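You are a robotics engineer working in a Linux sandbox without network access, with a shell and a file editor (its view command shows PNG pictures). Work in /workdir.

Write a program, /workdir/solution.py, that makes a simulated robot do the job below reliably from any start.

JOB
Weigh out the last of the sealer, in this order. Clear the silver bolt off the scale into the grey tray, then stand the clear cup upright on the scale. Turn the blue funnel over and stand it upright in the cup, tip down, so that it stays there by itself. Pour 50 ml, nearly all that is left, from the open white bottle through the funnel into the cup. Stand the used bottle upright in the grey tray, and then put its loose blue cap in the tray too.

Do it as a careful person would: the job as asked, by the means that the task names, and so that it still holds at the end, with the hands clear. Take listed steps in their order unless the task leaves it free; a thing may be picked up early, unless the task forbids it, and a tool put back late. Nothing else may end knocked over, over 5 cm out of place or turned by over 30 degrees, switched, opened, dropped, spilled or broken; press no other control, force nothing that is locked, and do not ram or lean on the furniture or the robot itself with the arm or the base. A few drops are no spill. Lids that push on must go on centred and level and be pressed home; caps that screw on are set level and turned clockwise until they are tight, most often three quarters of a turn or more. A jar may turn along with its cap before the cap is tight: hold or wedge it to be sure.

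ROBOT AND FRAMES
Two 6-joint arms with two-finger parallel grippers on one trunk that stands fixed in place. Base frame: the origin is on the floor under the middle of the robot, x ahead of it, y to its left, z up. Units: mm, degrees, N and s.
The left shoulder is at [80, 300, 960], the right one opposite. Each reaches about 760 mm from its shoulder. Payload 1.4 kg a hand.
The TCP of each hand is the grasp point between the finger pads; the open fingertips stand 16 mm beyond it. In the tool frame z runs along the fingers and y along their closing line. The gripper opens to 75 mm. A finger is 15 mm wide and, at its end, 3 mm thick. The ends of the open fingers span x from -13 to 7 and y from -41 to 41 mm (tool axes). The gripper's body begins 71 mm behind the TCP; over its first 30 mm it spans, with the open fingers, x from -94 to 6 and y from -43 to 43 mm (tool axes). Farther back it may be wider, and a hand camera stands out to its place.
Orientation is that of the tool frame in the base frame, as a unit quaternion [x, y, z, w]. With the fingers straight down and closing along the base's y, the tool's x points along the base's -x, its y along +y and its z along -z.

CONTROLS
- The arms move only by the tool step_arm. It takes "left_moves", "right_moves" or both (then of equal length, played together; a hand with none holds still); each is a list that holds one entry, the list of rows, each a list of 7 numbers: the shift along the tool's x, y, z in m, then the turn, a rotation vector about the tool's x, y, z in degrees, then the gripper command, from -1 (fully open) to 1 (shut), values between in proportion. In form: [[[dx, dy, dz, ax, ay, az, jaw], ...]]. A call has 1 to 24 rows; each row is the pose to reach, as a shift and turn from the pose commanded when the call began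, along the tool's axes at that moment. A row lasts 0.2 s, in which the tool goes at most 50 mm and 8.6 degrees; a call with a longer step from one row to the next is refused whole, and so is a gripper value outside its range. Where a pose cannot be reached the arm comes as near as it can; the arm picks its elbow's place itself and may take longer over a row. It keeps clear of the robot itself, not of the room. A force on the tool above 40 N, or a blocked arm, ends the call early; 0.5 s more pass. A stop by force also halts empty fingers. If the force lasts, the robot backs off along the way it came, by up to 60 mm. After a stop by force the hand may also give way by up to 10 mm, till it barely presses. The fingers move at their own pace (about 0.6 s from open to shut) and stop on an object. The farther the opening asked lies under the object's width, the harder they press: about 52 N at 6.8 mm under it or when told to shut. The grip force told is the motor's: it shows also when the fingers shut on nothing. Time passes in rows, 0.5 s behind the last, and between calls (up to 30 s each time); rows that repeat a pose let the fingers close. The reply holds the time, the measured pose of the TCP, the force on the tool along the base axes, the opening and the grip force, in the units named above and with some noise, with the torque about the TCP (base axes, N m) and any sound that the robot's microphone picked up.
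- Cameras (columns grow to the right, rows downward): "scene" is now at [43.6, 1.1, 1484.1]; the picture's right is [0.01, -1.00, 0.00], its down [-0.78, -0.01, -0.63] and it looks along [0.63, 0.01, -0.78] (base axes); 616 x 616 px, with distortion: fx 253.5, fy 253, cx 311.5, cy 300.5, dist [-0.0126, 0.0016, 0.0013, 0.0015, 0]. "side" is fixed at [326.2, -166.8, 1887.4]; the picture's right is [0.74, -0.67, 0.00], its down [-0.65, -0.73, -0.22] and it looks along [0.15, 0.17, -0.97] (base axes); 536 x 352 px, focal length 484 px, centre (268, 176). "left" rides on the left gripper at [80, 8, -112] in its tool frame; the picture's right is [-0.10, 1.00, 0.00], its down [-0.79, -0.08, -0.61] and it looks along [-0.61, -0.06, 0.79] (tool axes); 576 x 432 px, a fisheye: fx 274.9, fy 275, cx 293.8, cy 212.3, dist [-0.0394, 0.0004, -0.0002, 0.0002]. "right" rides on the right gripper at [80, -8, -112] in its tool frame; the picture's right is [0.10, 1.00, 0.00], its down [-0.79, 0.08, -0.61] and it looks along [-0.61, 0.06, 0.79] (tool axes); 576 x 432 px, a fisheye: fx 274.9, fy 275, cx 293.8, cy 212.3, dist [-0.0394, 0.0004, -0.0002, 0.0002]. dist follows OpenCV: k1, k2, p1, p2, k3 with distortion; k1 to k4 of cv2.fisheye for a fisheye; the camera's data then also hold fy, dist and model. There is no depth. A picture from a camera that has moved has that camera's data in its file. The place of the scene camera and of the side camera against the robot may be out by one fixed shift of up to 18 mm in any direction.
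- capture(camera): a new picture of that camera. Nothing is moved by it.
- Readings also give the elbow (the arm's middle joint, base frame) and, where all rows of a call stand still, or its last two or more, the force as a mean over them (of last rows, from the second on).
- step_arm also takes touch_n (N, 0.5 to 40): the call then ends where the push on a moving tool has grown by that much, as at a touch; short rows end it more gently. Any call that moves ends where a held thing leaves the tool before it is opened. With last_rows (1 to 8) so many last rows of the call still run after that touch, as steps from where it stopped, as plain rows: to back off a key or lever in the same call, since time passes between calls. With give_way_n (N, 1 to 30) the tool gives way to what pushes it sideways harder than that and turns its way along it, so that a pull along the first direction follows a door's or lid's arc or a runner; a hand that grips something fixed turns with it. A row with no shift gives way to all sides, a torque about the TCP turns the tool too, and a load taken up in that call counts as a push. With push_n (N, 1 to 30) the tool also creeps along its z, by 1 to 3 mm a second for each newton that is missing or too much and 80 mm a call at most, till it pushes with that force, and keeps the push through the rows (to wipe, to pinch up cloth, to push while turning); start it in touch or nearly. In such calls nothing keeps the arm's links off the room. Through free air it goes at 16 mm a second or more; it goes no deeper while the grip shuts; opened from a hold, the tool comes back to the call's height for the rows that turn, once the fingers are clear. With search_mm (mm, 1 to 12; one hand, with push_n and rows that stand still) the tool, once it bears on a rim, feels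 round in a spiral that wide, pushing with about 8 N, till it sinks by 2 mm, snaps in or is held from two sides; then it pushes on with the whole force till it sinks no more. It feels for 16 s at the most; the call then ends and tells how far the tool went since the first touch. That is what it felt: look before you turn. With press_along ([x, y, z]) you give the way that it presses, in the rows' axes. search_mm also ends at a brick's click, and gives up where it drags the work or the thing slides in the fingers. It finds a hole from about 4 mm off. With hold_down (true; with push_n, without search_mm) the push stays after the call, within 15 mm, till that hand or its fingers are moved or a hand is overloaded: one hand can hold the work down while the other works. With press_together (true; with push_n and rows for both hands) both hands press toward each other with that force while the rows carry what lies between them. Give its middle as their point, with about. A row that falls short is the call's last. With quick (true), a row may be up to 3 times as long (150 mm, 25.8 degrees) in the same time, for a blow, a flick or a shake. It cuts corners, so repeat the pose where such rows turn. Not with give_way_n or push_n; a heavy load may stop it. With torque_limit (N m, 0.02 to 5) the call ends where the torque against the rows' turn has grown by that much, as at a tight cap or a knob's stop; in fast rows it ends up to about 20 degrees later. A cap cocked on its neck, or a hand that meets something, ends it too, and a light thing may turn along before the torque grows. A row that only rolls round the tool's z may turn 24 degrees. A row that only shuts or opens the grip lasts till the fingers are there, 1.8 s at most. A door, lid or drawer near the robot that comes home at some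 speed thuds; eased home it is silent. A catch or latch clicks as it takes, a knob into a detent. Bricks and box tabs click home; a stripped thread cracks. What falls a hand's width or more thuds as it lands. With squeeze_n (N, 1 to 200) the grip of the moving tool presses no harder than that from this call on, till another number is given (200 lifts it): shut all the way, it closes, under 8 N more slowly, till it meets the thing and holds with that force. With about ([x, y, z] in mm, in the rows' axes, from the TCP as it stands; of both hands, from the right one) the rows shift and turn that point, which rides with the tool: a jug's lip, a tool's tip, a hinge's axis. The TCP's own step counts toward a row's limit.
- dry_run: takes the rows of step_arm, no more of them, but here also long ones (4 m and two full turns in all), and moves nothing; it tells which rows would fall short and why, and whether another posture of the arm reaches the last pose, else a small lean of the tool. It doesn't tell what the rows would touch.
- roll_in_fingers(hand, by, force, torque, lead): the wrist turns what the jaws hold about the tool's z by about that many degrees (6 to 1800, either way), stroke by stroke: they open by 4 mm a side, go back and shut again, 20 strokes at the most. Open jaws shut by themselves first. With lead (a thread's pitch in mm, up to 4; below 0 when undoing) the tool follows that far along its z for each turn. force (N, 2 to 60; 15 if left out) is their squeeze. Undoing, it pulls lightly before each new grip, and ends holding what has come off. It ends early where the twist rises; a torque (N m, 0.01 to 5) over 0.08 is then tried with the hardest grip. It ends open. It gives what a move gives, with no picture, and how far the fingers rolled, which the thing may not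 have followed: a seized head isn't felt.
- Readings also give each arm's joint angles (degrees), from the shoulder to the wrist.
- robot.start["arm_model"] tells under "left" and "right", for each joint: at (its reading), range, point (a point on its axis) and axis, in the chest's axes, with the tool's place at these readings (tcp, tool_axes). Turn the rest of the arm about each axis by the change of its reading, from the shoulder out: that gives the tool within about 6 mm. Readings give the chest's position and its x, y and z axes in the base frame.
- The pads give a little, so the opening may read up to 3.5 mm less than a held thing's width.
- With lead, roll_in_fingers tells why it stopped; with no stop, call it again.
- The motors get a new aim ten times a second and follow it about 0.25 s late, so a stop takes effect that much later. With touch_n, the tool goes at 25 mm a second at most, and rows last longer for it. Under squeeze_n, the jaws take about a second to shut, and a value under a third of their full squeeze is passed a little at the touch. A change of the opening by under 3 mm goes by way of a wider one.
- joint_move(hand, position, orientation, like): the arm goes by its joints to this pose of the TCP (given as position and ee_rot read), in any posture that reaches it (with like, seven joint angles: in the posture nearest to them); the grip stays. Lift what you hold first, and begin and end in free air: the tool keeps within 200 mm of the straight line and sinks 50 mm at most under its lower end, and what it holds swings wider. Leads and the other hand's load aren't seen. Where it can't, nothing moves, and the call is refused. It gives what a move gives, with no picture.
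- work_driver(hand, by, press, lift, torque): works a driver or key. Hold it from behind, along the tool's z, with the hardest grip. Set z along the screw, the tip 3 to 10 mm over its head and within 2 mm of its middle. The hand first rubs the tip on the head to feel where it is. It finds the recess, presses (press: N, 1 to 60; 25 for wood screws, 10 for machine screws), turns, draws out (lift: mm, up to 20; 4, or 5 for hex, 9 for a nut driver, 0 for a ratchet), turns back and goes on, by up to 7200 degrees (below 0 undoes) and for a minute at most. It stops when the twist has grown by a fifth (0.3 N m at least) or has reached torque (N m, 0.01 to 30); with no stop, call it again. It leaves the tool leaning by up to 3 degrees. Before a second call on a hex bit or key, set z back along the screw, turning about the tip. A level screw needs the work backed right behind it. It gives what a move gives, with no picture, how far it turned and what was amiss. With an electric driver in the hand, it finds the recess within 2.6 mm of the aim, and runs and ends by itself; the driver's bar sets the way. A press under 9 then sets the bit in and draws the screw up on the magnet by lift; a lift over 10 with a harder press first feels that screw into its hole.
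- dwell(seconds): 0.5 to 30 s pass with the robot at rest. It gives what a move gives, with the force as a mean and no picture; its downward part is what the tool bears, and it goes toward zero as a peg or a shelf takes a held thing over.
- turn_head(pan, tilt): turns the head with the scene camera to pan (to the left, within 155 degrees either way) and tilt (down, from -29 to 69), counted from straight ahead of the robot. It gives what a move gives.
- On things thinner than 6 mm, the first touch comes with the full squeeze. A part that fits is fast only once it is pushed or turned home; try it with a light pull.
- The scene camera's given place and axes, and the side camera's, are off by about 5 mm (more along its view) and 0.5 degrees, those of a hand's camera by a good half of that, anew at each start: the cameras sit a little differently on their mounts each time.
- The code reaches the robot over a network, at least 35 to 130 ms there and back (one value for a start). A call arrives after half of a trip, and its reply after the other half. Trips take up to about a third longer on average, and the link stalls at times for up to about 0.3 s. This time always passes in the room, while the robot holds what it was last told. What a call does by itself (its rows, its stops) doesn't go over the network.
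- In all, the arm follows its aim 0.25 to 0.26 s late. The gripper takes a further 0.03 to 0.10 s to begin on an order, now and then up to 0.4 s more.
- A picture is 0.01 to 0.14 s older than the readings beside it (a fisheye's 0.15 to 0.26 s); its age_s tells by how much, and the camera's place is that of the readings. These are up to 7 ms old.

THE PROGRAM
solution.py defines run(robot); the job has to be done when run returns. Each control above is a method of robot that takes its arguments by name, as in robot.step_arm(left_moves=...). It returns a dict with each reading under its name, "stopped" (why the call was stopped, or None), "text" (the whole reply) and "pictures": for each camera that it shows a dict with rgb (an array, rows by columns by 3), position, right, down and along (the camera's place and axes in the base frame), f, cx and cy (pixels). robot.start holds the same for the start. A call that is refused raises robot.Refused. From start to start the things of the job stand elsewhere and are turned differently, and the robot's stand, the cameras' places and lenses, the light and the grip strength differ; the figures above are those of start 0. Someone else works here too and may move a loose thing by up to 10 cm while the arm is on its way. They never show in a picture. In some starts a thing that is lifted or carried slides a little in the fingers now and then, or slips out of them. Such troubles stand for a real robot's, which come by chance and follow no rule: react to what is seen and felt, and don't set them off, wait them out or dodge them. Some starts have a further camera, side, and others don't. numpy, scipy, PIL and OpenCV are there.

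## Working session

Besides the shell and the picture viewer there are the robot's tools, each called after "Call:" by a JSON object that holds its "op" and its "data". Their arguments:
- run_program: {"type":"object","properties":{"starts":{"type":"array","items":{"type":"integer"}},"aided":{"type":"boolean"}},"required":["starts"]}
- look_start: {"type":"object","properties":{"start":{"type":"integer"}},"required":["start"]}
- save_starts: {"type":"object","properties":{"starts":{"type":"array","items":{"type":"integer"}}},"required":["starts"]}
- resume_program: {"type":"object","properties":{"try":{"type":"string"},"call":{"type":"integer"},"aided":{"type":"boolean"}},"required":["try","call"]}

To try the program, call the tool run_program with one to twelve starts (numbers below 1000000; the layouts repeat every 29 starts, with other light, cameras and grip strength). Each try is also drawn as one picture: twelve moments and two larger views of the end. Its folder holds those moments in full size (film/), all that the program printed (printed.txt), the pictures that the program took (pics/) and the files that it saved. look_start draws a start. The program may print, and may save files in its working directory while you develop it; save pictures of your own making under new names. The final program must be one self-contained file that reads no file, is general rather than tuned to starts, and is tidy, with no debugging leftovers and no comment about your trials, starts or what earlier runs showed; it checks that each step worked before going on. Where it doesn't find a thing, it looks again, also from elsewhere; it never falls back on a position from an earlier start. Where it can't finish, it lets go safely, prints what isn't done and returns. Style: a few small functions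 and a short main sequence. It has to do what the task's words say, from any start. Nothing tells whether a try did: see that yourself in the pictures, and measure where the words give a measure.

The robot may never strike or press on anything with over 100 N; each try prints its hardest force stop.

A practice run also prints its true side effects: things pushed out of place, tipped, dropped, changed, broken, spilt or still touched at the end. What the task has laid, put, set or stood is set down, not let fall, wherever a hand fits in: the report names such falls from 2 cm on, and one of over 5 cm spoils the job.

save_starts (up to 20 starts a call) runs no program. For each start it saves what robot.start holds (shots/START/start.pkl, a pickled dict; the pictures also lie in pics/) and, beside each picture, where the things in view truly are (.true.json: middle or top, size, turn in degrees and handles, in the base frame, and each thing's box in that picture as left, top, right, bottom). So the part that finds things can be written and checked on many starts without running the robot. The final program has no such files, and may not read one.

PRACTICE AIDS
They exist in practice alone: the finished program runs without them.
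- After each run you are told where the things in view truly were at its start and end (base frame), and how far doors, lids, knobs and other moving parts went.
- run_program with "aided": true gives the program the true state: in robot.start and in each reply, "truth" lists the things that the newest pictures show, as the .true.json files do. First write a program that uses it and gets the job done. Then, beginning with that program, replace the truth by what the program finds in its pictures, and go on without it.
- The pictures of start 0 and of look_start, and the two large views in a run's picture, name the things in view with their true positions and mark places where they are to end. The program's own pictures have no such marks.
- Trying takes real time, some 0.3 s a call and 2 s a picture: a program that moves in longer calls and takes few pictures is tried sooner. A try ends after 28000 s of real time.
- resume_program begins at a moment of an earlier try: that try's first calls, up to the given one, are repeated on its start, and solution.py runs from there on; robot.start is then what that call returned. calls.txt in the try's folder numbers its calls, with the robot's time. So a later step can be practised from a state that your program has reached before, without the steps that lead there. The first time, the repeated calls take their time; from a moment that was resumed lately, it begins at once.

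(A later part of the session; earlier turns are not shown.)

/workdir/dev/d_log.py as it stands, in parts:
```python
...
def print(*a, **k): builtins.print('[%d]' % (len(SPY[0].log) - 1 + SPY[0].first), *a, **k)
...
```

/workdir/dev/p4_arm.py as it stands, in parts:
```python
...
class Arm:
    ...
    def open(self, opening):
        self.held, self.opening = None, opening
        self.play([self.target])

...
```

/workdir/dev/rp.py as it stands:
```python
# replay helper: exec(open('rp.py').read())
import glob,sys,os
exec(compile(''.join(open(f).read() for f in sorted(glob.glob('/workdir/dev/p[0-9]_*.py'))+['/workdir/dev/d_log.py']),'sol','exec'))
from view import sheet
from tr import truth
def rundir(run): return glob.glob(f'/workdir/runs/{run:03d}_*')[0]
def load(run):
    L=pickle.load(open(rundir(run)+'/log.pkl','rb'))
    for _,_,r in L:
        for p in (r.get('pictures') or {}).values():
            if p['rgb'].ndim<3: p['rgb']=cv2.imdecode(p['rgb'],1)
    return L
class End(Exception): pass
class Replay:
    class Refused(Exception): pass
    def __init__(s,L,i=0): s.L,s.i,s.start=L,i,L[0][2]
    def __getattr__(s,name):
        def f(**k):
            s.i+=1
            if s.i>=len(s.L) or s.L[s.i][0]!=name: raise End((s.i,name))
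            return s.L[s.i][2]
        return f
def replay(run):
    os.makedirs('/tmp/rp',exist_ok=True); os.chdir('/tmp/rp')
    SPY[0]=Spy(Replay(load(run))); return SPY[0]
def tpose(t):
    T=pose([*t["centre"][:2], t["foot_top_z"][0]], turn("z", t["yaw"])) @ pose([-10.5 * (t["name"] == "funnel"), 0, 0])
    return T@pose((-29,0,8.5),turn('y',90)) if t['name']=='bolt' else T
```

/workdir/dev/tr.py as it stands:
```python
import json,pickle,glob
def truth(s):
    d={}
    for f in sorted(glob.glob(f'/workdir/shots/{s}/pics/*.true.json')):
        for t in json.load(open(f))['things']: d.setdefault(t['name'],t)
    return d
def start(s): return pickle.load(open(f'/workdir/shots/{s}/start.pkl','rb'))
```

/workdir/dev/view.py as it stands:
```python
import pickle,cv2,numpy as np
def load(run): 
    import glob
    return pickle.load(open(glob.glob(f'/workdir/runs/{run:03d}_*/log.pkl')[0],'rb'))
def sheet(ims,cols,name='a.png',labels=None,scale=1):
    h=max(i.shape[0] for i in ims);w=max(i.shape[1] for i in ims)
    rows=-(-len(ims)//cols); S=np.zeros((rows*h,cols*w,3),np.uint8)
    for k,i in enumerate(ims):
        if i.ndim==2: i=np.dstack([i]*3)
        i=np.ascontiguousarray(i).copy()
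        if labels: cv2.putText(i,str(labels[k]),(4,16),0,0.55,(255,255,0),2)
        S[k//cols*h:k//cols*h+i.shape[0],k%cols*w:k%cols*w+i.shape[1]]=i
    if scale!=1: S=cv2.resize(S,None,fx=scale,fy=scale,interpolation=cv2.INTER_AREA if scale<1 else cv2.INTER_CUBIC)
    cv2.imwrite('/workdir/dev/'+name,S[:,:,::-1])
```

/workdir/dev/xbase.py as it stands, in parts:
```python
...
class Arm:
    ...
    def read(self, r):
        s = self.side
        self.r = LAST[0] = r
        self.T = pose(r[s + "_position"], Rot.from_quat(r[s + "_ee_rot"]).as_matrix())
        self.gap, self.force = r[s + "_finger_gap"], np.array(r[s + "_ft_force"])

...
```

Call:
{"op": "run_program", "data": {"starts": [3], "aided": true}}

```text
start 3: the program ran to its end; ended at 389 s after 312 calls; force stops 0; side effects: resin is still touched; picture: runs/006_start3/film.png
truly, at the start (base frame, mm): bolt middle [544.0, -66.0, 827.0], turned -9.0 degrees; scrap tray middle [562.0, -365.0, 822.0], turned 72.0 degrees; mixing cup middle [360.0, 130.0, 835.0], turned -90.0 degrees; kitchen scale pan top [538.0, 0.0, 818.0], turned -90.0 degrees; funnel middle [500.0, 190.0, 862.0], turned -90.0 degrees; laminate sealer bottle middle [309.0, -224.0, 884.0], turned -108.0 degrees; lid middle [360.0, -80.0, 808.0], turned -90.0 degrees; thick router burr middle [600.0, 415.0, 833.0], turned -90.0 degrees; burr stand middle [600.0, 430.0, 815.0], turned -90.0 degrees; slim router burr middle [600.0, 445.0, 833.0], turned -90.0 degrees; kitchen scale tare button middle [434.0, -55.0, 819.0], slid to -0.0 (shut 0.0, open 2.0); medium router burr middle [600.0, 475.0, 833.0], turned -90.0 degrees; toggle clamp lever middle [679.0, -347.0, 917.0], turned to -0.0 degrees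 (shut 0.0, open 62.0); kitchen scale middle [520.0, 0.0, 809.0], turned -90.0 degrees; spindle tool middle [740.0, 91.0, 867.0], turned 0.0 degrees; black router burr middle [740.0, -69.0, 850.0], turned 0.0 degrees
truly, at the end (base frame, mm): bolt middle [574.0, -323.0, 813.0], turned -5.0 degrees; scrap tray middle [570.0, -338.0, 822.0], turned 72.0 degrees; mixing cup middle [530.0, -2.0, 853.0], turned -95.0 degrees; kitchen scale pan top [538.0, 0.0, 818.0], turned -90.0 degrees; funnel middle [534.0, 15.0, 883.0], turned 81.0 degrees; laminate sealer bottle middle [580.0, -368.0, 891.0], turned -177.0 degrees; lid middle [360.0, -80.0, 808.0], turned -90.0 degrees; toggle clamp lever middle [679.0, -347.0, 917.0], turned to -0.0 degrees (shut 0.0, open 62.0); toggle clamp arm middle [818.0, -347.0, 916.0], turned to 0.0 degrees (shut -1.0, open 100.0); carbon offcut middle [765.0, -529.0, 911.0], turned -90.0 degrees; carbon helmet shell middle [877.0, -338.0, 981.0], turned -90.0 degrees; black router burr middle [740.0, -69.0, 850.0], turned 0.0 degrees; kitchen scale tare button middle [434.0, -55.0, 819.0], slid to -0.0 (shut 0.0, open 2.0); collet nut middle [740.0, -42.0, 850.0], turned 0.0 degrees; kitchen scale middle [520.0, 0.0, 809.0], turned -90.0 degrees; thick router burr middle [600.0, 415.0, 833.0], turned -90.0 degrees
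truly, parts that move: kitchen scale tare button slides from 0 (shut) to 2 (open) mm: -0 at the start, -0 to -0 on the way, -0 at the end; toggle clamp lever turns from 0 (shut) to 62 (open) degrees: -0 at the start, -0 to -0 on the way, -0 at the end; toggle clamp arm turns from -1 (shut) to 100 (open) degrees: 0 at the start, 0 to 0 on the way, 0 at the end
3) t174/172; bot 0.52/1.0 (4 3 0); cup 0.43/0.6 (3 -2 0)
[178] look r err [2.3 1.7 2.8] [ 3.5 -3.7 -6. ] gap 74.8 sca 0.59/0.4 (3 -1 -0); tra 0.19/0.3 (8 -5 1); fun 0.11/0.3 (5 -13 3) t174/172; bot 0.51/0.5 (3 3 0); cup 0.34/0.6 (3 -2 0)
[189] look r err [ 1.9 -1.2  1.5] [ 6.3 -2.5 -5.5] gap 65.1 sca 0.74/0.4 (3 -0 -0); tra 0.71/0.2 (8 -5 1); fun 0.01/0.5 (5 -13 3) t174/172; bot 0.52/0.4 (4 -0 1) t5/1; cup 0.40/0.6 (3 -3 0)
[189] pour 70.0 -50 60
[193] search funnel 0.23 [616.4  14.  818. ]
[193] look r err [ 4.7 -4.5 -5.7] [0.  1.  0.7] gap 65.1 sca 0.84/0.7 (3 -2 -0); fun 0.29/0.5 (5 -13 3) t174/172; bot 0.65/0.4 (2 -4 0) t51/55; cap 0.83/0.4 (2 -0 -0); cup 0.76/0.6 (3 -1 0)
[197] look r err [ 3.3 -5.3 -3.9] [-0.1  0.6  0.5] gap 65.0 sca 0.75/0.7 (3 -2 -0); fun 0.38/0.3 (5 -13 3) t174/172; bot 0.61/0.4 (-0 -5 3) t64/68; cup 0.88/0.6 (3 -1 0)
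[217] look r err [ 6.8 -1.2 -1.5] [-1.7  1.2  0.6] gap 65.0 sca 0.76/0.6 (4 -1 -0); tra 0.57/0.3 (7 -5 1); bot 0.66/0.4 (3 1 4) t86/88; cap 0.80/0.3 (2 -1 -0)
[256] look r err [11.7 -0.1 -1.1] [-1.7  2.1  1. ] gap 64.8 sca 0.74/0.5 (4 -1 -0); tra 0.71/0.6 (7 -5 1); bot 0.65/0.4 (7 3 5) t102/104; cap 0.82/0.3 (1 -1 -0); bol 0.45/0.2 (125 -114 -5)
[301] look r err [11.8 -1.1 -1.6] [-1.6  2.2  0.7] gap 64.8 sca 0.76/0.5 (4 -2 -0); tra 0.73/0.7 (5 -5 1); bot 0.65/0.4 (7 1 4) t105/107; cap 0.81/0.4 (1 -1 -0); bol 0.57/0.8 (126 -114 -5)
[308] look r err [  7.3 -12.8  -2. ] [-4.4  0.7 -0.4] gap 64.4 tra 0.58/0.5 (-5 -29 1); bot 0.44/0.2 (1 -10 -2) t19/24
[312] search tray 0.41 [ 588.3 -322.7  800. ]
[312] look r err [ 12.6 -12.6 -12.9] [-1.6  6.9  0.4] gap 64.0 tra 0.08/0.5 (-5 -32 1); bot 0.56/0.2 (21 -14 -7) t22/23
Traceback (most recent call last):
  File "solution.py", line 983, in run
    else: _run(spy)
          ~~~~^^^^^
  File "solution.py", line 906, in run
    step(bench)
    ~~~~^^^^^^^
  File "solution.py", line 970, in g
    dump_state(bench, f.__name__); return f(bench, *a, **k)
                                          ~^^^^^^^^^^^^^^^^
  File "solution.py", line 892, in pour
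    set_down(bench, arm, lambda: tray_spots(arm, bottle))
    ~~~~~~~~^^^^^^^^^^^^^^^^^^^^^^^^^^^^^^^^^^^^^^^^^^^^^
  File "solution.py", line 771, in set_down
    T = best([landing(arm, thing, arm.grip, release_gap(arm.gap), spots())], f"to put the {thing.name} down")
  File "solution.py", line 690, in best
    raise Trouble(f"no room or no reach {what}")
<run_path>.Trouble: no room or no reach to put the bottle down

[312] end cpu 65
```

```bash
cd /workdir/runs/006_start3; head -n 52 printed.txt | cut -c1-260; ls | tr '\n' ' '
```

```text
[8] search scale 0.87 [504.   -3.4 800. ]
[8] search tray 0.55 [ 538.2 -362.3  800. ]
[8] search funnel 0.73 [482.9 195.1 800. ]
[8] search bottle 0.55 [ 296.5 -226.6  800. ]
[8] search cap 0.81 [346.  -83.2 800. ]
[8] search cup 0.82 [343.9 125.4 800. ]
[8] search bolt 0.5 [519.2 -60.8 826.5]
[8] == clear_bolt
[8] == clear_bolt cpu 15
[11] look r err [ 2.  -3.6 -2.1] [-0.6  0.5  0.8] gap 36.0 sca 0.80/0.6 (3 2 -0); tra 0.77/0.7 (4 -3 1); fun 0.75/0.2 (4 13 1); bol 0.51/1.0 (4 1 -1)
[19] look r err [ 1.  -2.1 -2.1] [-0.6  0.5  0.8] gap 36.0 sca 0.80/0.6 (3 2 -0); tra 0.82/0.6 (4 -5 1); fun 0.75/0.2 (4 13 1); bol 0.49/1.0 (5 1 -1)
[26] look r err [ 0.8 -0.7 -2.3] [-0.7  0.7  1. ] gap 36.0 sca 0.74/0.4 (3 2 -0); tra 0.80/0.5 (4 -5 1); bol 0.40/1.0 (5 1 -1)
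[38] look r err [ 1.8 -3.8  0.3] [0.  0.1 1.3] gap 8.4 sca 0.84/0.1 (4 3 -0); tra 0.85/0.7 (3 -5 1); bol 0.08/0.3 (6 -3 1)
[46] look r err [ 3.2 -4.7 -0.3] [-0.1  0.4  0.8] gap 22.4 sca 0.88/0.2 (4 3 -0); tra 0.77/0.9 (4 -4 1); bol 0.52/0.6 (9 -3 -2)
[48] == stand_cup
[48] == stand_cup cpu 28
[51] look l err [ 3.   7.8 -8.2] [1.  2.7 2. ] gap 75.0 sca 0.68/0.7 (3 2 -0); tra 0.69/0.4 (5 -4 1); fun 0.76/0.7 (4 12 1); bot 0.59/1.0 (4 1 0); cap 0.75/1.0 (4 1 -0); cup 0.75/0.9 (2 2 -0)
[55] look l err [ 3.5  7.9 -8.4] [1.1 2.7 2.2] gap 75.0 sca 0.67/0.7 (2 2 -0); tra 0.61/0.5 (6 -4 1); fun 0.75/0.8 (4 12 1); bot 0.59/1.0 (4 2 0); cap 0.76/1.0 (4 1 -0); cup 0.76/1.0 (2 1 -0)
[62] look l err [ 3.3  7.  -8.2] [1.  2.9 1.9] gap 75.0 sca 0.55/0.5 (2 2 -0); tra 0.83/0.4 (7 -4 1); fun 0.79/0.5 (4 12 1); bot 0.60/1.0 (4 2 0); cap 0.77/1.0 (4 0 -0); cup 0.71/0.8 (2 1 -0)
[70] search bolt 0.68 [ 688.8 -495.3  808.5]
[70] look l err [ 3.4 11.9 -7.6] [1.2 3.  2.3] gap 61.0 sca 0.71/0.7 (2 3 -0); tra 0.79/1.0 (7 -5 1); cup 0.54/0.6 (2 4 3) t5/0; bol 0.71/0.1 (125 -114 -5)
[79] look l err [ 4.2 11.  -8.2] [1.3 2.9 2.1] gap 75.0 sca 0.66/0.9 (3 2 -0); tra 0.79/0.7 (7 -5 1); fun 0.78/0.2 (4 13 1); bot 0.60/0.2 (4 2 0); cap 0.80/0.9 (3 1 -0); cup 0.71/1.0 (5 1 0)
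[81] == pass_funnel
[81] == pass_funnel cpu 39
[85] search funnel 0.65 [420.  187.6 800. ]
[85] look l err [  5.6   4.7 -10.9] [-0.6  3.3  1.5] gap 45.5 sca 0.70/0.9 (3 2 -0); tra 0.79/0.9 (6 -6 1); fun 0.60/0.6 (3 11 1); cup 0.37/1.0 (5 2 0)
[89] look l err [  3.3   5.2 -10.7] [-0.3  2.9  1.7] gap 45.5 sca 0.66/1.0 (3 2 -0); tra 0.75/1.0 (7 -6 0); fun 0.73/0.9 (2 11 1); bot 0.58/0.5 (4 3 0); cap 0.80/1.0 (4 1 -0); cup 0.46/1.0 (5 1 0)
[94] look l err [  2.8   5.7 -10.8] [-0.2  3.   1.7] gap 45.5 sca 0.66/1.0 (3 2 -0); tra 0.76/1.0 (7 -6 0); fun 0.72/0.9 (2 11 1); bot 0.59/0.4 (4 3 0); cap 0.79/1.0 (4 1 -0); cup 0.43/1.0 (5 1 0)
[99] look l err [  4.3   5.6 -10.9] [-0.3  3.2  1.5] gap 45.5 sca 0.70/1.0 (3 3 -0); tra 0.77/1.0 (7 -6 0); fun 0.68/0.8 (2 12 1); cap 0.79/1.0 (4 0 -0); cup 0.28/1.0 (5 1 0)
[111] look l err [ 1.   2.8 -7.7] [-0.6  2.2  1.2] gap 16.5 sca 0.91/0.5 (3 2 -0); fun 0.66/0.7 (-11 6 -4) t78/78
[114] look r err [-0.9  1.2 -2.3] [-1.9 -0.3  0.8] gap 36.4 sca 0.80/0.7 (3 1 -0); tra 0.78/0.5 (7 -6 0); fun 0.57/0.8 (-7 6 -0) t78/78; cup 0.74/1.0 (5 2 0); bol 0.33/0.1 (125 -114 -5)
[120] look r err [-1.   1.7 -2.8] [-1.9 -0.3  1.1] gap 36.4 sca 0.82/0.6 (4 1 -0); tra 0.80/0.5 (7 -5 0); fun 0.55/0.8 (-8 6 -2) t78/78; cup 0.79/1.0 (5 2 0); bol 0.50/0.2 (125 -114 -5)
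[124] look r err [-1.7  2.5 -3.9] [-1.8 -0.4  1.2] gap 36.4 sca 0.87/0.5 (4 1 -0); tra 0.82/0.3 (7 -6 1); fun 0.54/0.7 (-8 6 -2) t78/78; cup 0.89/1.0 (5 2 0); bol 0.45/0.2 (124 -114 -5)
[130] look r err [-1.4  2.2 -3.8] [-1.9 -0.4  1.3] gap 5.6 sca 0.81/0.4 (4 1 -0); tra 0.83/0.3 (7 -6 1); fun 0.54/0.8 (-8 6 -2) t86/87; cup 0.92/1.0 (5 2 0); bol 0.36/0.2 (124 -114 -5)
[131] == seat_funnel
[131] == seat_funnel cpu 46
[134] look r err [ 3.5 -3.1 -1.8] [-0.4 -0.   1.4] gap 5.6 sca 0.77/0.6 (4 1 -0); fun 0.55/0.8 (2 -10 3) t174/173; cup 0.83/0.6 (5 2 0)
[140] look r err [ 3.1 -3.1 -1.7] [-0.2 -0.2  1.5] gap 5.5 sca 0.78/0.6 (4 1 -0); fun 0.51/0.8 (2 -11 4) t173/173; cup 0.89/0.6 (5 2 0)
[144] look r err [ 1.8 -0.6 -2.6] [-0.7 -0.4  1.9] gap 5.5 sca 0.70/0.6 (4 1 -0); fun 0.57/0.8 (1 -12 4) t171/173; cup 0.82/0.7 (4 2 0)
[153] look r err [ 0.5 -3.3 -2. ] [-0.2 -0.5  0.7] gap 5.5 sca 0.64/0.6 (2 -1 -0); fun 0.55/0.8 (-0 -14 3) t174/174; cup 0.83/0.8 (2 -1 0)
[158] search funnel 0.09 [662.9  52.1 800. ]
[158] look r err [ 0.4 -3.3 -3.9] [ 0.3 -0.5  0.3] gap 21.6 sca 0.70/0.7 (3 -1 -0); fun 0.32/0.9 (5 -12 3) t174/172; cap 0.83/0.5 (2 -0 -0); cup 0.80/0.8 (3 -2 0)
[160] == pour
[160] == pour cpu 50
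[164] search funnel 0.15 [650.6   0.7 818. ]
[165] look r err [3.2 5.8 1.4] [ 1.3 -2.  -2.6] gap 74.8 sca 0.59/0.4 (3 -1 -0); tra 0.69/0.4 (8 -5 1); fun 0.25/0.5 (5 -13 3) t174/172; bot 0.53/1.0 (4 3 0); cup 0.22/0.6 (3 -2 0)
[169] look r err [2.1 5.8 1.4] [ 1.7 -2.3 -5.4] gap 74.8 sca 0.71/0.3 (3 -0 -0); tra 0.58/0.4 (7 -5 1); fun 0.12/0.3 (5 -13 3) t174/172; bot 0.52/1.0 (4 3 0); cup 0.43/0.6 (3 -2 0)
[178] look r err [2.3 1.7 2.8] [ 3.5 -3.7 -6. ] gap 74.8 sca 0.59/0.4 (3 -1 -0); tra 0.19/0.3 (8 -5 1); fun 0.11/0.3 (5 -13 3) t174/172; bot 0.51/0.5 (3 3 0); cup 0.34/0.6 (3 -2 0)
[189] look r err [ 1.9 -1.2  1.5] [ 6.3 -2.5 -5.5] gap 65.1 sca 0.74/0.4 (3 -0 -0); tra 0.71/0.2 (8 -5 1); fun 0.01/0.5 (5 -13 3) t174/172; bot 0.52/0.4 (4 -0 1) t5/1; cup 0.40/0.6 (3 -3 0)
[189] pour 70.0 -50 60
[193] search funnel 0.23 [616.4  14.  818. ]
[193] look r err [ 4.7 -4.5 -5.7] [0.  1.  0.7] gap 65.1 sca 0.84/0.7 (3 -2 -0); fun 0.29/0.5 (5 -13 3) t174/172; bot 0.65/0.4 (2 -4 0) t51/55; cap 0.83/0.4 (2 -0 -0); cup 0.76/0.6 (3 -1 0)
calls.txt film film.png log.pkl ov_011.jpg ov_019.jpg ov_026.jpg ov_038.jpg ov_046.jpg ov_051.jpg ov_055.jpg ov_062.jpg ov_070.jpg ov_079.jpg ov_085.jpg ov_089.jpg ov_094.jpg ov_099.jpg ov_111.jpg ov_114.jpg ov_120.jpg ov_124.jpg ov_130.jpg ov_134.jpg ov_140.jpg ov_144.jpg ov_153.jpg ov_158.jpg ov_165.jpg ov_169.jpg ov_178.jpg ov_189.jpg ov_193.jpg ov_197.jpg ov_217.jpg ov_256.jpg ov_301.jpg ov_308.jpg ov_312.jpg pics printed.txt solution.py state_clear_bolt.pkl state_pass_funnel.pkl state_pour.pkl state_seat_funnel.pkl state_stand_cup.pkl 
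```

View /workdir/runs/006_start3/film.png

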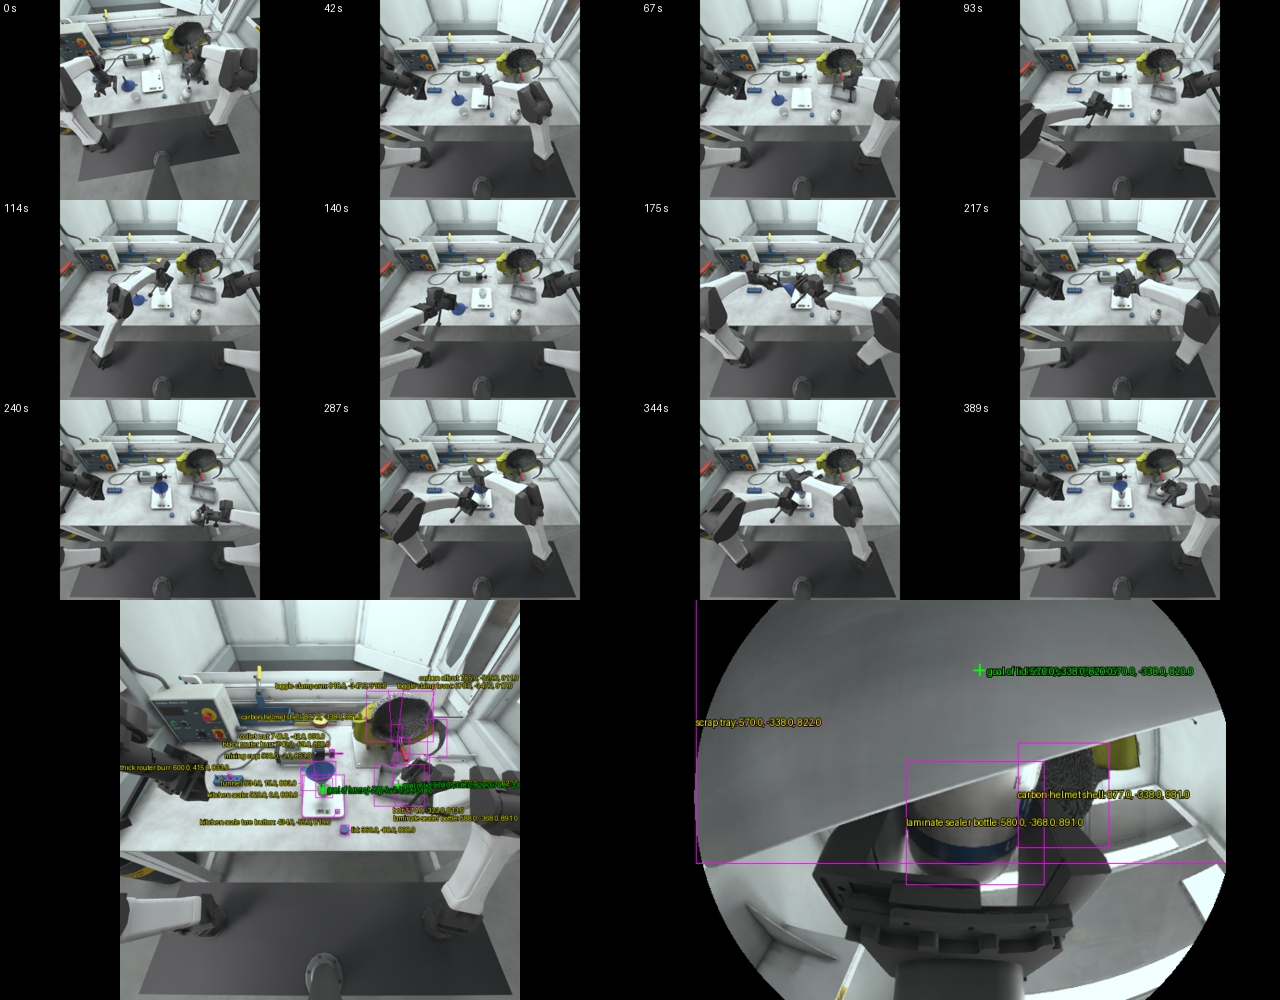

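```bash
cd /workdir/dev; cat > ov.py <<'E'
import sys,glob,cv2
from view import sheet
d=glob.glob(f'/workdir/runs/{int(sys.argv[1]):03d}_*')[0]
ns=[int(x) for x in sys.argv[2:]]
c=3 if len(ns)>4 else 2
sheet([cv2.imread(f'{d}/ov_{n:03d}.jpg')[:,:,::-1] for n in ns],min(c,len(ns)),labels=ns,scale=.66 if c==3 else .9)
E
python3 ov.py 6 111 124 130 144 153 158 189 197 301
```

```text
(no output)
```

View /workdir/dev/a.png

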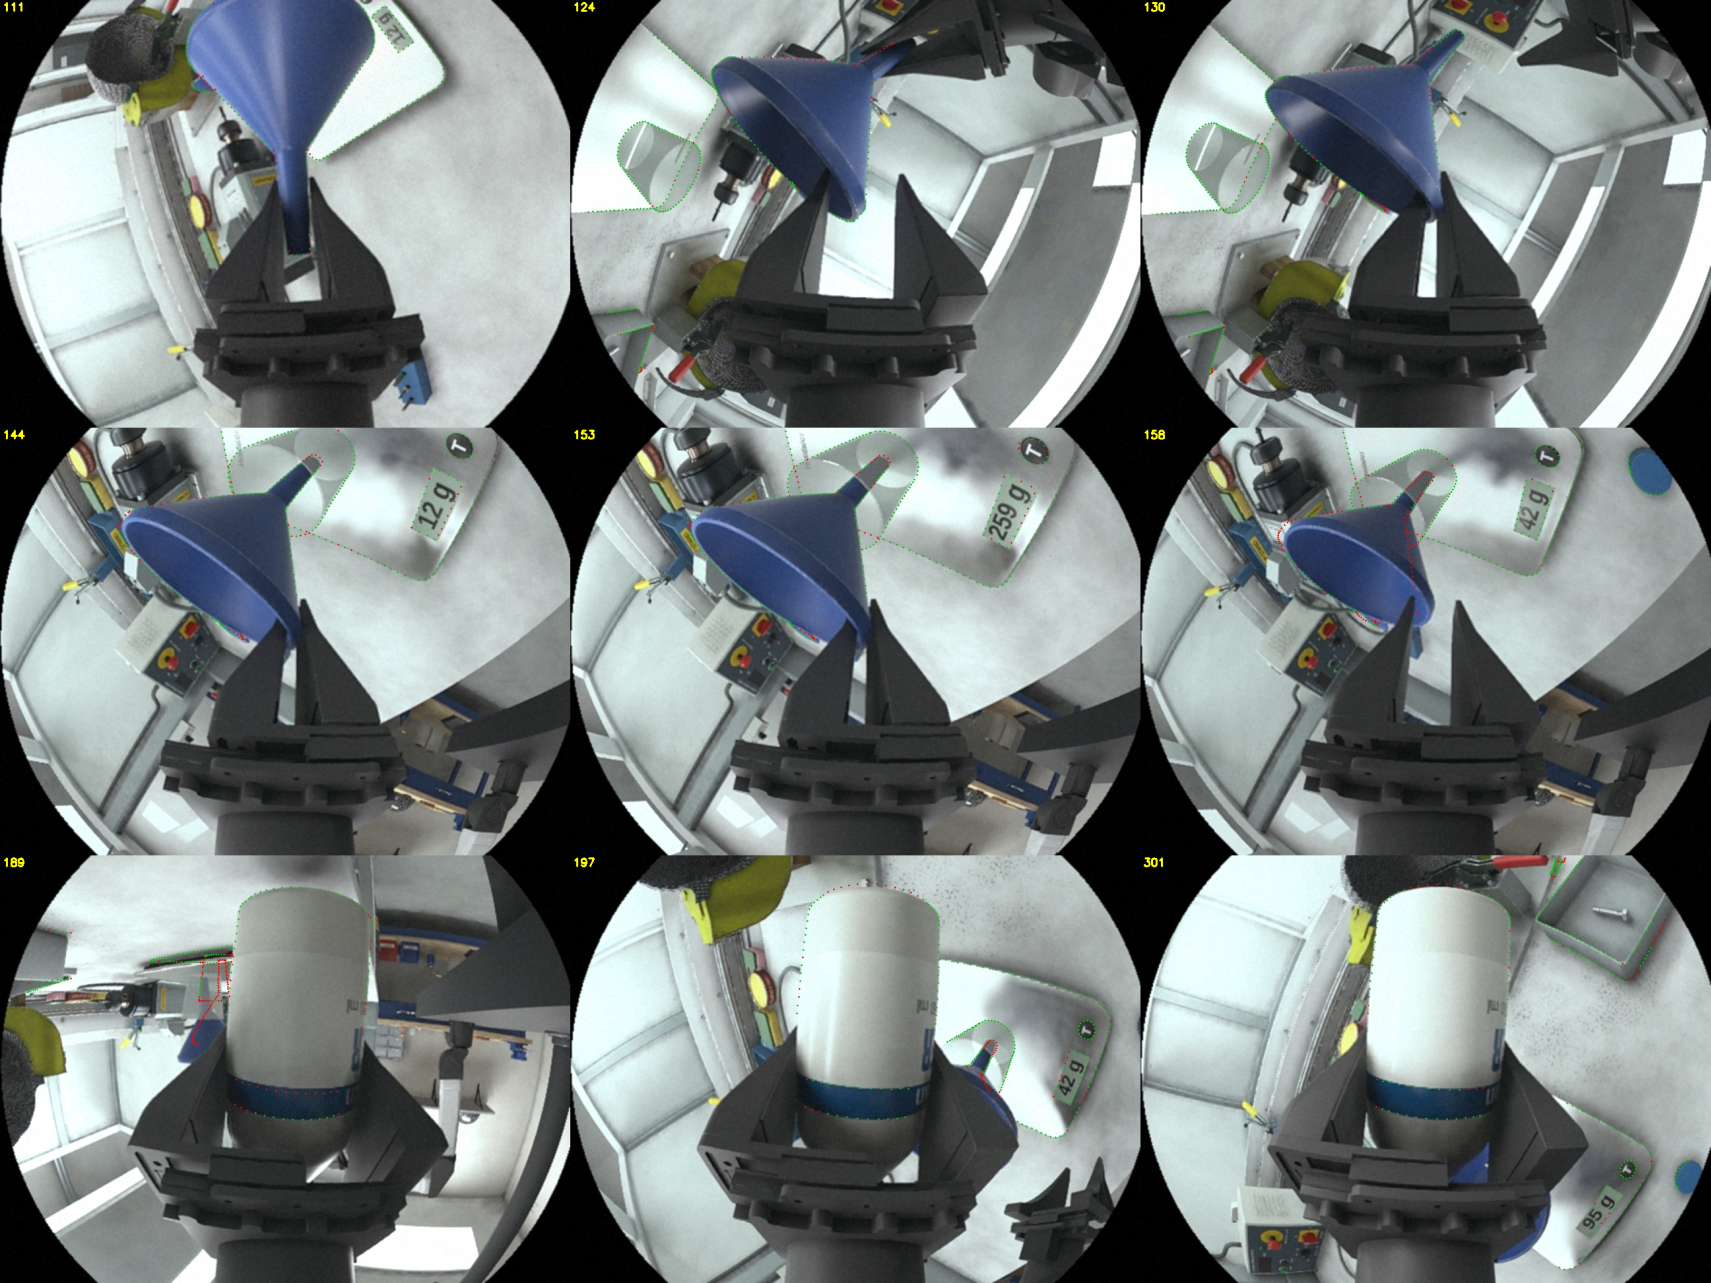

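```bash
cd /workdir/dev; cat > r2.py <<'E'
exec(open('rp.py').read())
L=load(6); print=builtins.print
ims=[];lab=[]
for i in range(189,313):
    n,k,r=L[i]
    if n=='step_arm' and 'right_moves' in k: print(i,r['clock'],np.array(r['right_joint angles']),np.array(r['right_ft_force']),r['right_finger_gap'],r['right_gripper_force'], r['text'].split('\n')[0][:150] if not r['text'].startswith('clock') else '')
    if n=='capture':
        b=[t for t in r['truth'] if 'bottle' in t['name']]
        if k['camera']=='left': ims.append(r['pictures']['left']['rgb'][:300,100:500]); lab.append('%d t%s'%(i,b[0]['tilt'] if b else ''))
print(L[295][2]['text']); print([t for t in L[301][2]['truth'] if t['name'] in ('laminate sealer bottle','mixing cup','funnel')])
sheet(ims[1::2],4,labels=lab[1::2])
E
python3 r2.py
```

```text
190 255.6 [ 32.6  36.    0.   57.7  51.7 101.4 -47.9] [-6.7 -5.5 -3.9] 65.0 30.8 
194 260.4 [ 36.6  36.4   0.   65.3  42.4 117.9 -49.4] [4.4 3.7 1.5] 65.0 31.0 
198 267.3 [ 37.9  39.1   0.   65.2  42.1 125.8 -54.1] [-0.7 -0.7 -0.7] 65.0 30.6 
204 273.8 [ 38.7  40.4   0.   64.8  41.8 130.1 -56.4] [0.7 0.3 0.1] 65.0 30.6 
210 280.2 [ 39.5  41.6   0.   64.6  41.6 134.4 -59.1] [-4.7 -5.4 -2.2] 65.0 31.2 
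219 288.2 [ 39.5  40.5   0.   68.4  38.6 134.9 -60.4] [ 4.9  4.3 -1. ] 65.0 31.1 
225 294.4 [ 39.8  40.4   0.   68.4  38.5 137.6 -61.9] [ 3.1  1.6 -1.8] 65.0 30.7 
231 300.6 [ 40.2  40.4   0.   67.7  38.9 139.8 -63.8] [ 2.3  3.9 -0.9] 65.0 30.3 
237 306.8 [ 40.7  40.5   0.   67.7  38.2 142.5 -65.8] [-2.3 -3.1 -1.4] 65.0 31.2 
243 313.1 [ 41.   40.8   0.   67.   37.7 144.9 -68.3] [3.6 3.7 0.9] 65.0 30.7 
249 319.3 [ 41.4  41.1   0.   67.2  36.8 147.3 -70.4] [-7.  -9.  -2.2] 65.0 30.4 
258 327.1 [ 42.1  41.    0.   68.6  35.8 150.2 -71.7] [ 0.8 -1.2 -1.4] 64.8 29.7 
264 333.1 [ 42.2  41.1   0.   68.5  35.8 150.2 -71.6] [-1.1 -2.6 -1.5] 64.8 29.5 
270 339.1 [ 42.2  41.1   0.   68.5  35.8 150.2 -71.6] [-1.3 -1.1 -1.9] 64.8 29.2 
276 345.1 [ 42.2  41.1   0.   68.4  35.8 150.3 -71.6] [-1.1 -1.6 -0.8] 64.8 29.1 
282 351.1 [ 42.2  41.1   0.   68.4  35.8 150.3 -71.6] [-1.4 -1.  -1. ] 64.8 29.3 
288 357.1 [ 42.2  41.1   0.   68.4  35.8 150.3 -71.6] [-1.5 -2.  -1. ] 64.8 29.8 
294 363.0 [ 42.3  41.1   0.   68.3  35.8 150.3 -71.6] [-0.7 -1.4 -1.5] 64.8 29.4 
303 372.3 [ 36.7  34.3   0.   76.5  32.7 119.5 -49.6] [3.9 3.5 1.2] 64.8 29.1 
304 374.8 [ 28.4  26.5   0.   79.9  29.8  88.3 -33.6] [5.1 3.1 0.5] 64.8 29.9 
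306 383.7 [-11.2  28.8   0.  121.5 -37.3  82.9  19.7] [-1.7 -2.5 10.4] 64.5 28.0 
309 387.2 [-10.5  32.4   0.  126.9 -55.4  83.2  19.4] [-0.3 -2.5  8.3] 64.0 29.6 
clock: 364.1
left_position: [359.6, 87.9, 841.4]
left_ee_rot: [0.345, 0.913, -0.076, 0.205]
left_ft_force: [-0.9, 0.2, -0.2]
left_mean force: [-0.35, 0.56, 0.75]
left_ft_torque: [0.02, 0.02, -0.01]
left_finger_gap: 45.5
left_gripper_force: 0.1
left_joint angles: [34.8, 15.8, 0.0, 120.7, 18.3, 87.4, -6.0]
left_elbow: [136.0, 247.0, 1213.9]
right_position: [542.4, -84.7, 1027.5]
right_ee_rot: [0.61, -0.576, 0.529, -0.128]
right_ft_force: [-0.4, -0.1, -0.3]
right_mean force: [-0.61, -1.48, -0.89]
right_ft_torque: [0.04, 0.03, 0.07]
right_finger_gap: 64.8
right_gripper_force: 29.5
right_joint angles: [42.3, 41.1, 0.0, 68.3, 35.8, 150.3, -71.6]
right_elbow: [202.9, -169.8, 1158.9]
chest position: [0.0, 0.1, 960.0]
chest axes: [[1.0, 0.0, 0.0], [0.0, 1.0, 0.0], [0.0, 0.0, 1.0]]
head pan, tilt: [0.1, 55.0]
[{'name': 'mixing cup', 'centre': [530.0, -6.0, 853.0], 'size': [68.0, 66.0, 70.0], 'yaw': -94.0, 'tilt': 0, 'foot_top_z': [818.0, 888.0]}, {'name': 'funnel', 'centre': [525.0, 11.0, 884.0], 'size': [135.0, 115.0, 125.0], 'yaw': 90.0, 'tilt': 172, 'foot_top_z': [810.0, 958.0]}, {'name': 'laminate sealer bottle', 'centre': [542.0, -76.0, 1021.0], 'size': [66.0, 66.0, 168.0], 'yaw': 176.0, 'tilt': 107, 'foot_top_z': [952.0, 1090.0]}]
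```

View /workdir/dev/a.png

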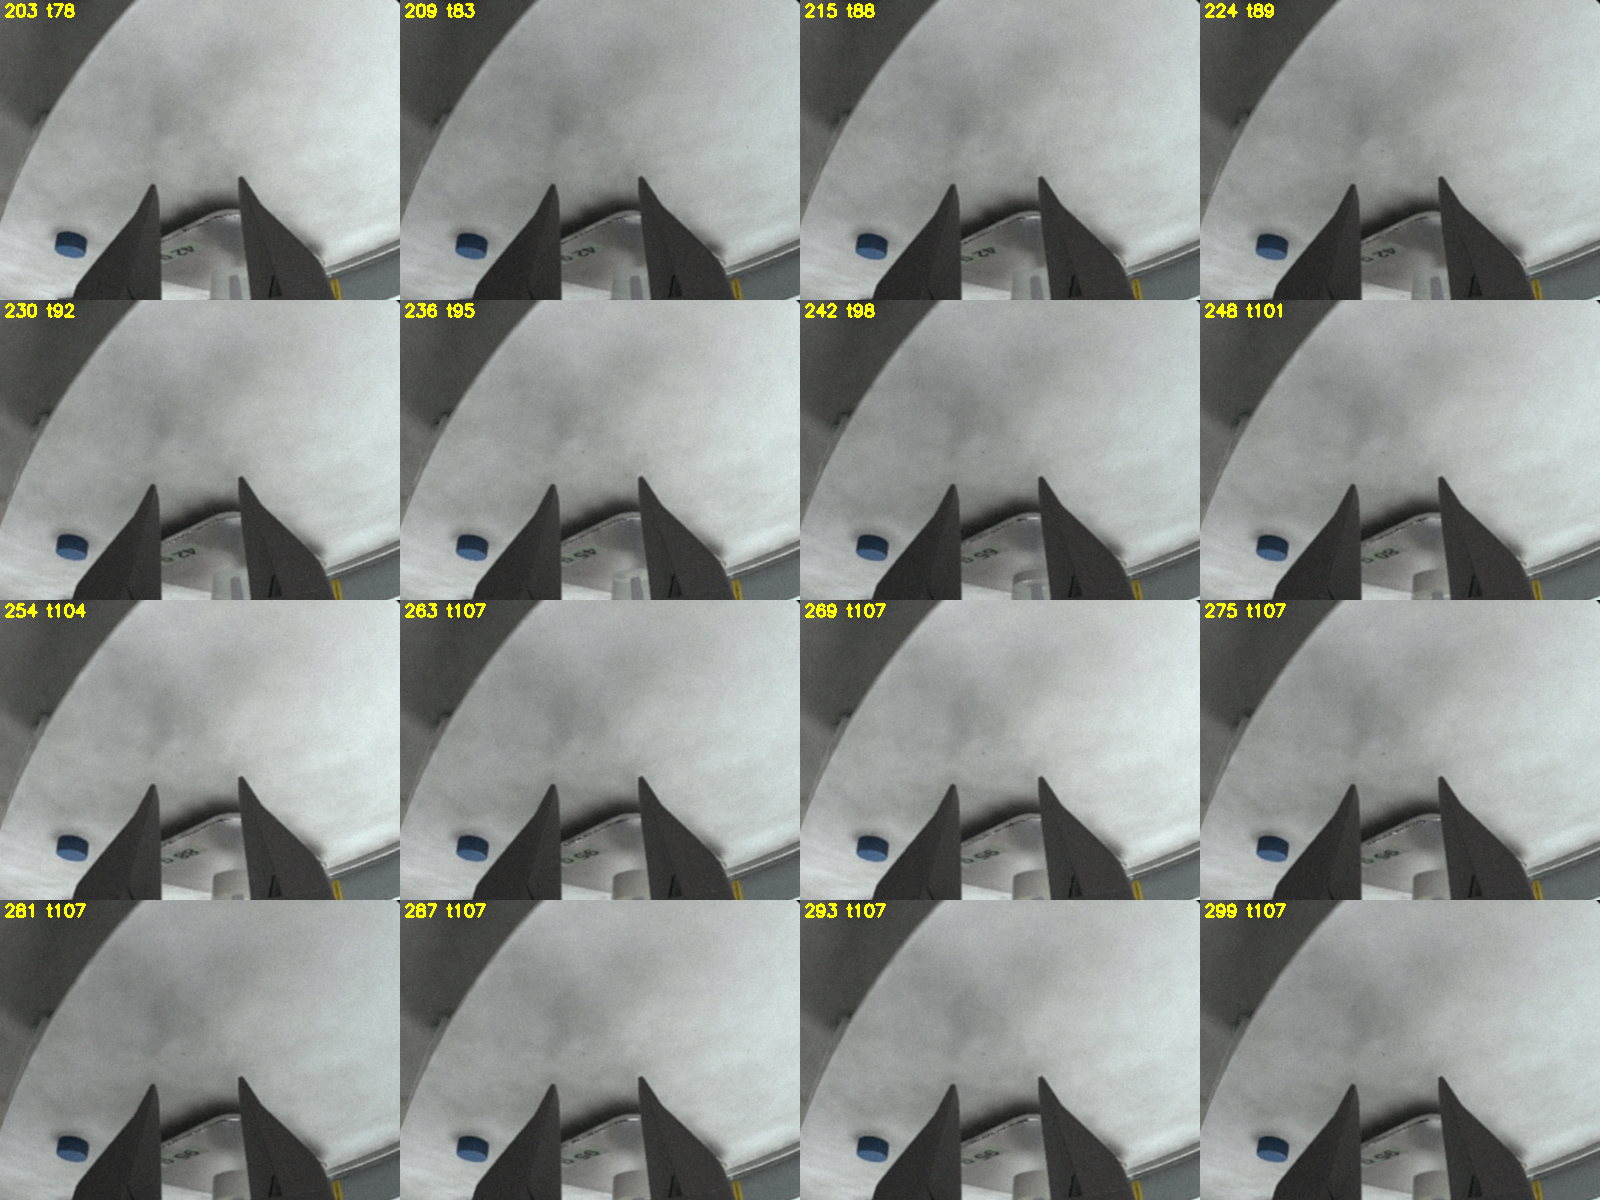

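```bash
cd /workdir/dev; cat > r2.py <<'E'
exec(open('rp.py').read())
L=load(6); print=builtins.print
np.set_printoptions(precision=3)
for i in (249,258,264,270,294,303,306,309):
    n,k,r=L[i]; print(i,len(k['right_moves'][0]),np.array(k['right_moves'][0])[-1], [l for l in r['text'].split('\n') if not l.startswith(('left_','right_','chest','head'))], r['right_position'], [k for k in r if not k.startswith(('left_','right_'))])
print(L[0][2]['arm_model']['right'])
E
python3 r2.py; python3 ov.py 6 308 312 178 70
```

```text
249 4 [ 0.001 -0.004 -0.003  1.222  1.843 -2.027  1.   ] ['clock: 319.3', "right joints allow a turn about the tool's z of: [190.0, -10.0]"] [547.0, -86.4, 1024.6] ['stopped', 'text', 'clock', "right joints allow a turn about the tool's z of", 'chest position', 'chest axes', 'head pan, tilt', 'truth', 'pictures']
258 4 [ 0.004 -0.001 -0.007  1.573  2.205 -1.38   1.   ] ['clock: 327.1', "right joints allow a turn about the tool's z of: [190.0, 0.0]"] [542.4, -86.1, 1026.4] ['stopped', 'text', 'clock', "right joints allow a turn about the tool's z of", 'chest position', 'chest axes', 'head pan, tilt', 'truth', 'pictures']
264 4 [ 0.001 -0.004 -0.003  1.256  1.817 -2.03   1.   ] ['clock: 333.1', 'right hand out of reach, approached as far as the arm can: row 3 (row 3: the arm would meet the other arm; short by 4.0 mm and 2.0 degrees)', "right joints allow a turn about the tool's z of: [190.0, 0.0]"] [542.3, -85.8, 1026.5] ['stopped', 'text', 'clock', 'right hand out of reach, approached as far as the arm can', "right joints allow a turn about the tool's z of", 'chest position', 'chest axes', 'head pan, tilt', 'truth', 'pictures']
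270 4 [ 0.001 -0.004 -0.003  1.256  1.817 -2.03   1.   ] ['clock: 339.1', 'right hand out of reach, approached as far as the arm can: row 3 (row 3: the arm would meet the other arm; short by 4.0 mm and 2.0 degrees)', "right joints allow a turn about the tool's z of: [190.0, 0.0]"] [542.3, -85.4, 1026.9] ['stopped', 'text', 'clock', 'right hand out of reach, approached as far as the arm can', "right joints allow a turn about the tool's z of", 'chest position', 'chest axes', 'head pan, tilt', 'truth', 'pictures']
294 5 [ 0.002 -0.005 -0.004  1.675  2.423 -2.706  1.   ] ['clock: 363.0', 'right hand out of reach, approached as far as the arm can: row 3 (row 3: the arm would meet the other arm; short by 4.0 mm and 3.0 degrees)', "right joints allow a turn about the tool's z of: [190.0, 0.0]"] [542.4, -84.7, 1027.5] ['stopped', 'text', 'clock', 'right hand out of reach, approached as far as the arm can', "right joints allow a turn about the tool's z of", 'chest position', 'chest axes', 'head pan, tilt', 'truth', 'pictures']
303 10 [ -0.035   0.047   0.021 -16.495 -24.496  26.775   1.   ] ['clock: 372.3', "right joints allow a turn about the tool's z of: [170.0, -60.0]"] [540.4, -80.5, 967.8] ['stopped', 'text', 'clock', "right joints allow a turn about the tool's z of", 'chest position', 'chest axes', 'head pan, tilt', 'truth', 'pictures']
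306 23 [ 0.329 -0.087  0.03  26.638 -6.939 75.292  1.   ] ['clock: 383.7', "right joints allow a turn about the tool's z of: [100.0, -140.0]"] [579.7, -366.9, 877.3] ['stopped', 'text', 'clock', "right joints allow a turn about the tool's z of", 'chest position', 'chest axes', 'head pan, tilt', 'truth', 'pictures']
309 4 [ 0.005  0.005  0.006 -3.48  -7.007 -2.132  1.   ] ['clock: 387.2', "right joints allow a turn about the tool's z of: [100.0, -140.0]"] [582.2, -361.8, 877.5] ['stopped', 'text', 'clock', "right joints allow a turn about the tool's z of", 'chest position', 'chest axes', 'head pan, tilt', 'truth', 'pictures']
{'at': [0.11, 26.74, 0.0, 93.37, 59.84, 90.14, -0.18], 'range': [[-148.0, 173.0], [-88.0, 118.0], [0.0, 0.0], [2.0, 175.0], [-88.0, 88.0], [2.0, 178.0], [-118.0, 118.0]], 'point': [[60.0, -300.0, -40.9], [80.0, -299.9, 0.0], [80.0, -299.9, 0.0], [198.8, -299.7, 235.8], [440.8, -299.2, 164.8], [480.4, -299.2, 90.8], [440.9, -299.3, 55.5]], 'axis': [[0.0, 0.0, 1.0], [-0.002, 1.0, 0.0], [0.0, 0.0, 0.0], [-0.002, 1.0, 0.0], [-0.002, 1.0, 0.0], [-1.0, -0.002, -0.0009], [0.0009, -0.0025, -1.0]], 'slides': [False, False, False, False, False, False, False], 'tcp': [397.0, -299.9, -75.6], 'tool_axes': [[-1.0, -0.0052, -0.0009], [-0.0052, 1.0, -0.0025], [0.0009, -0.0025, -1.0]]}
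```

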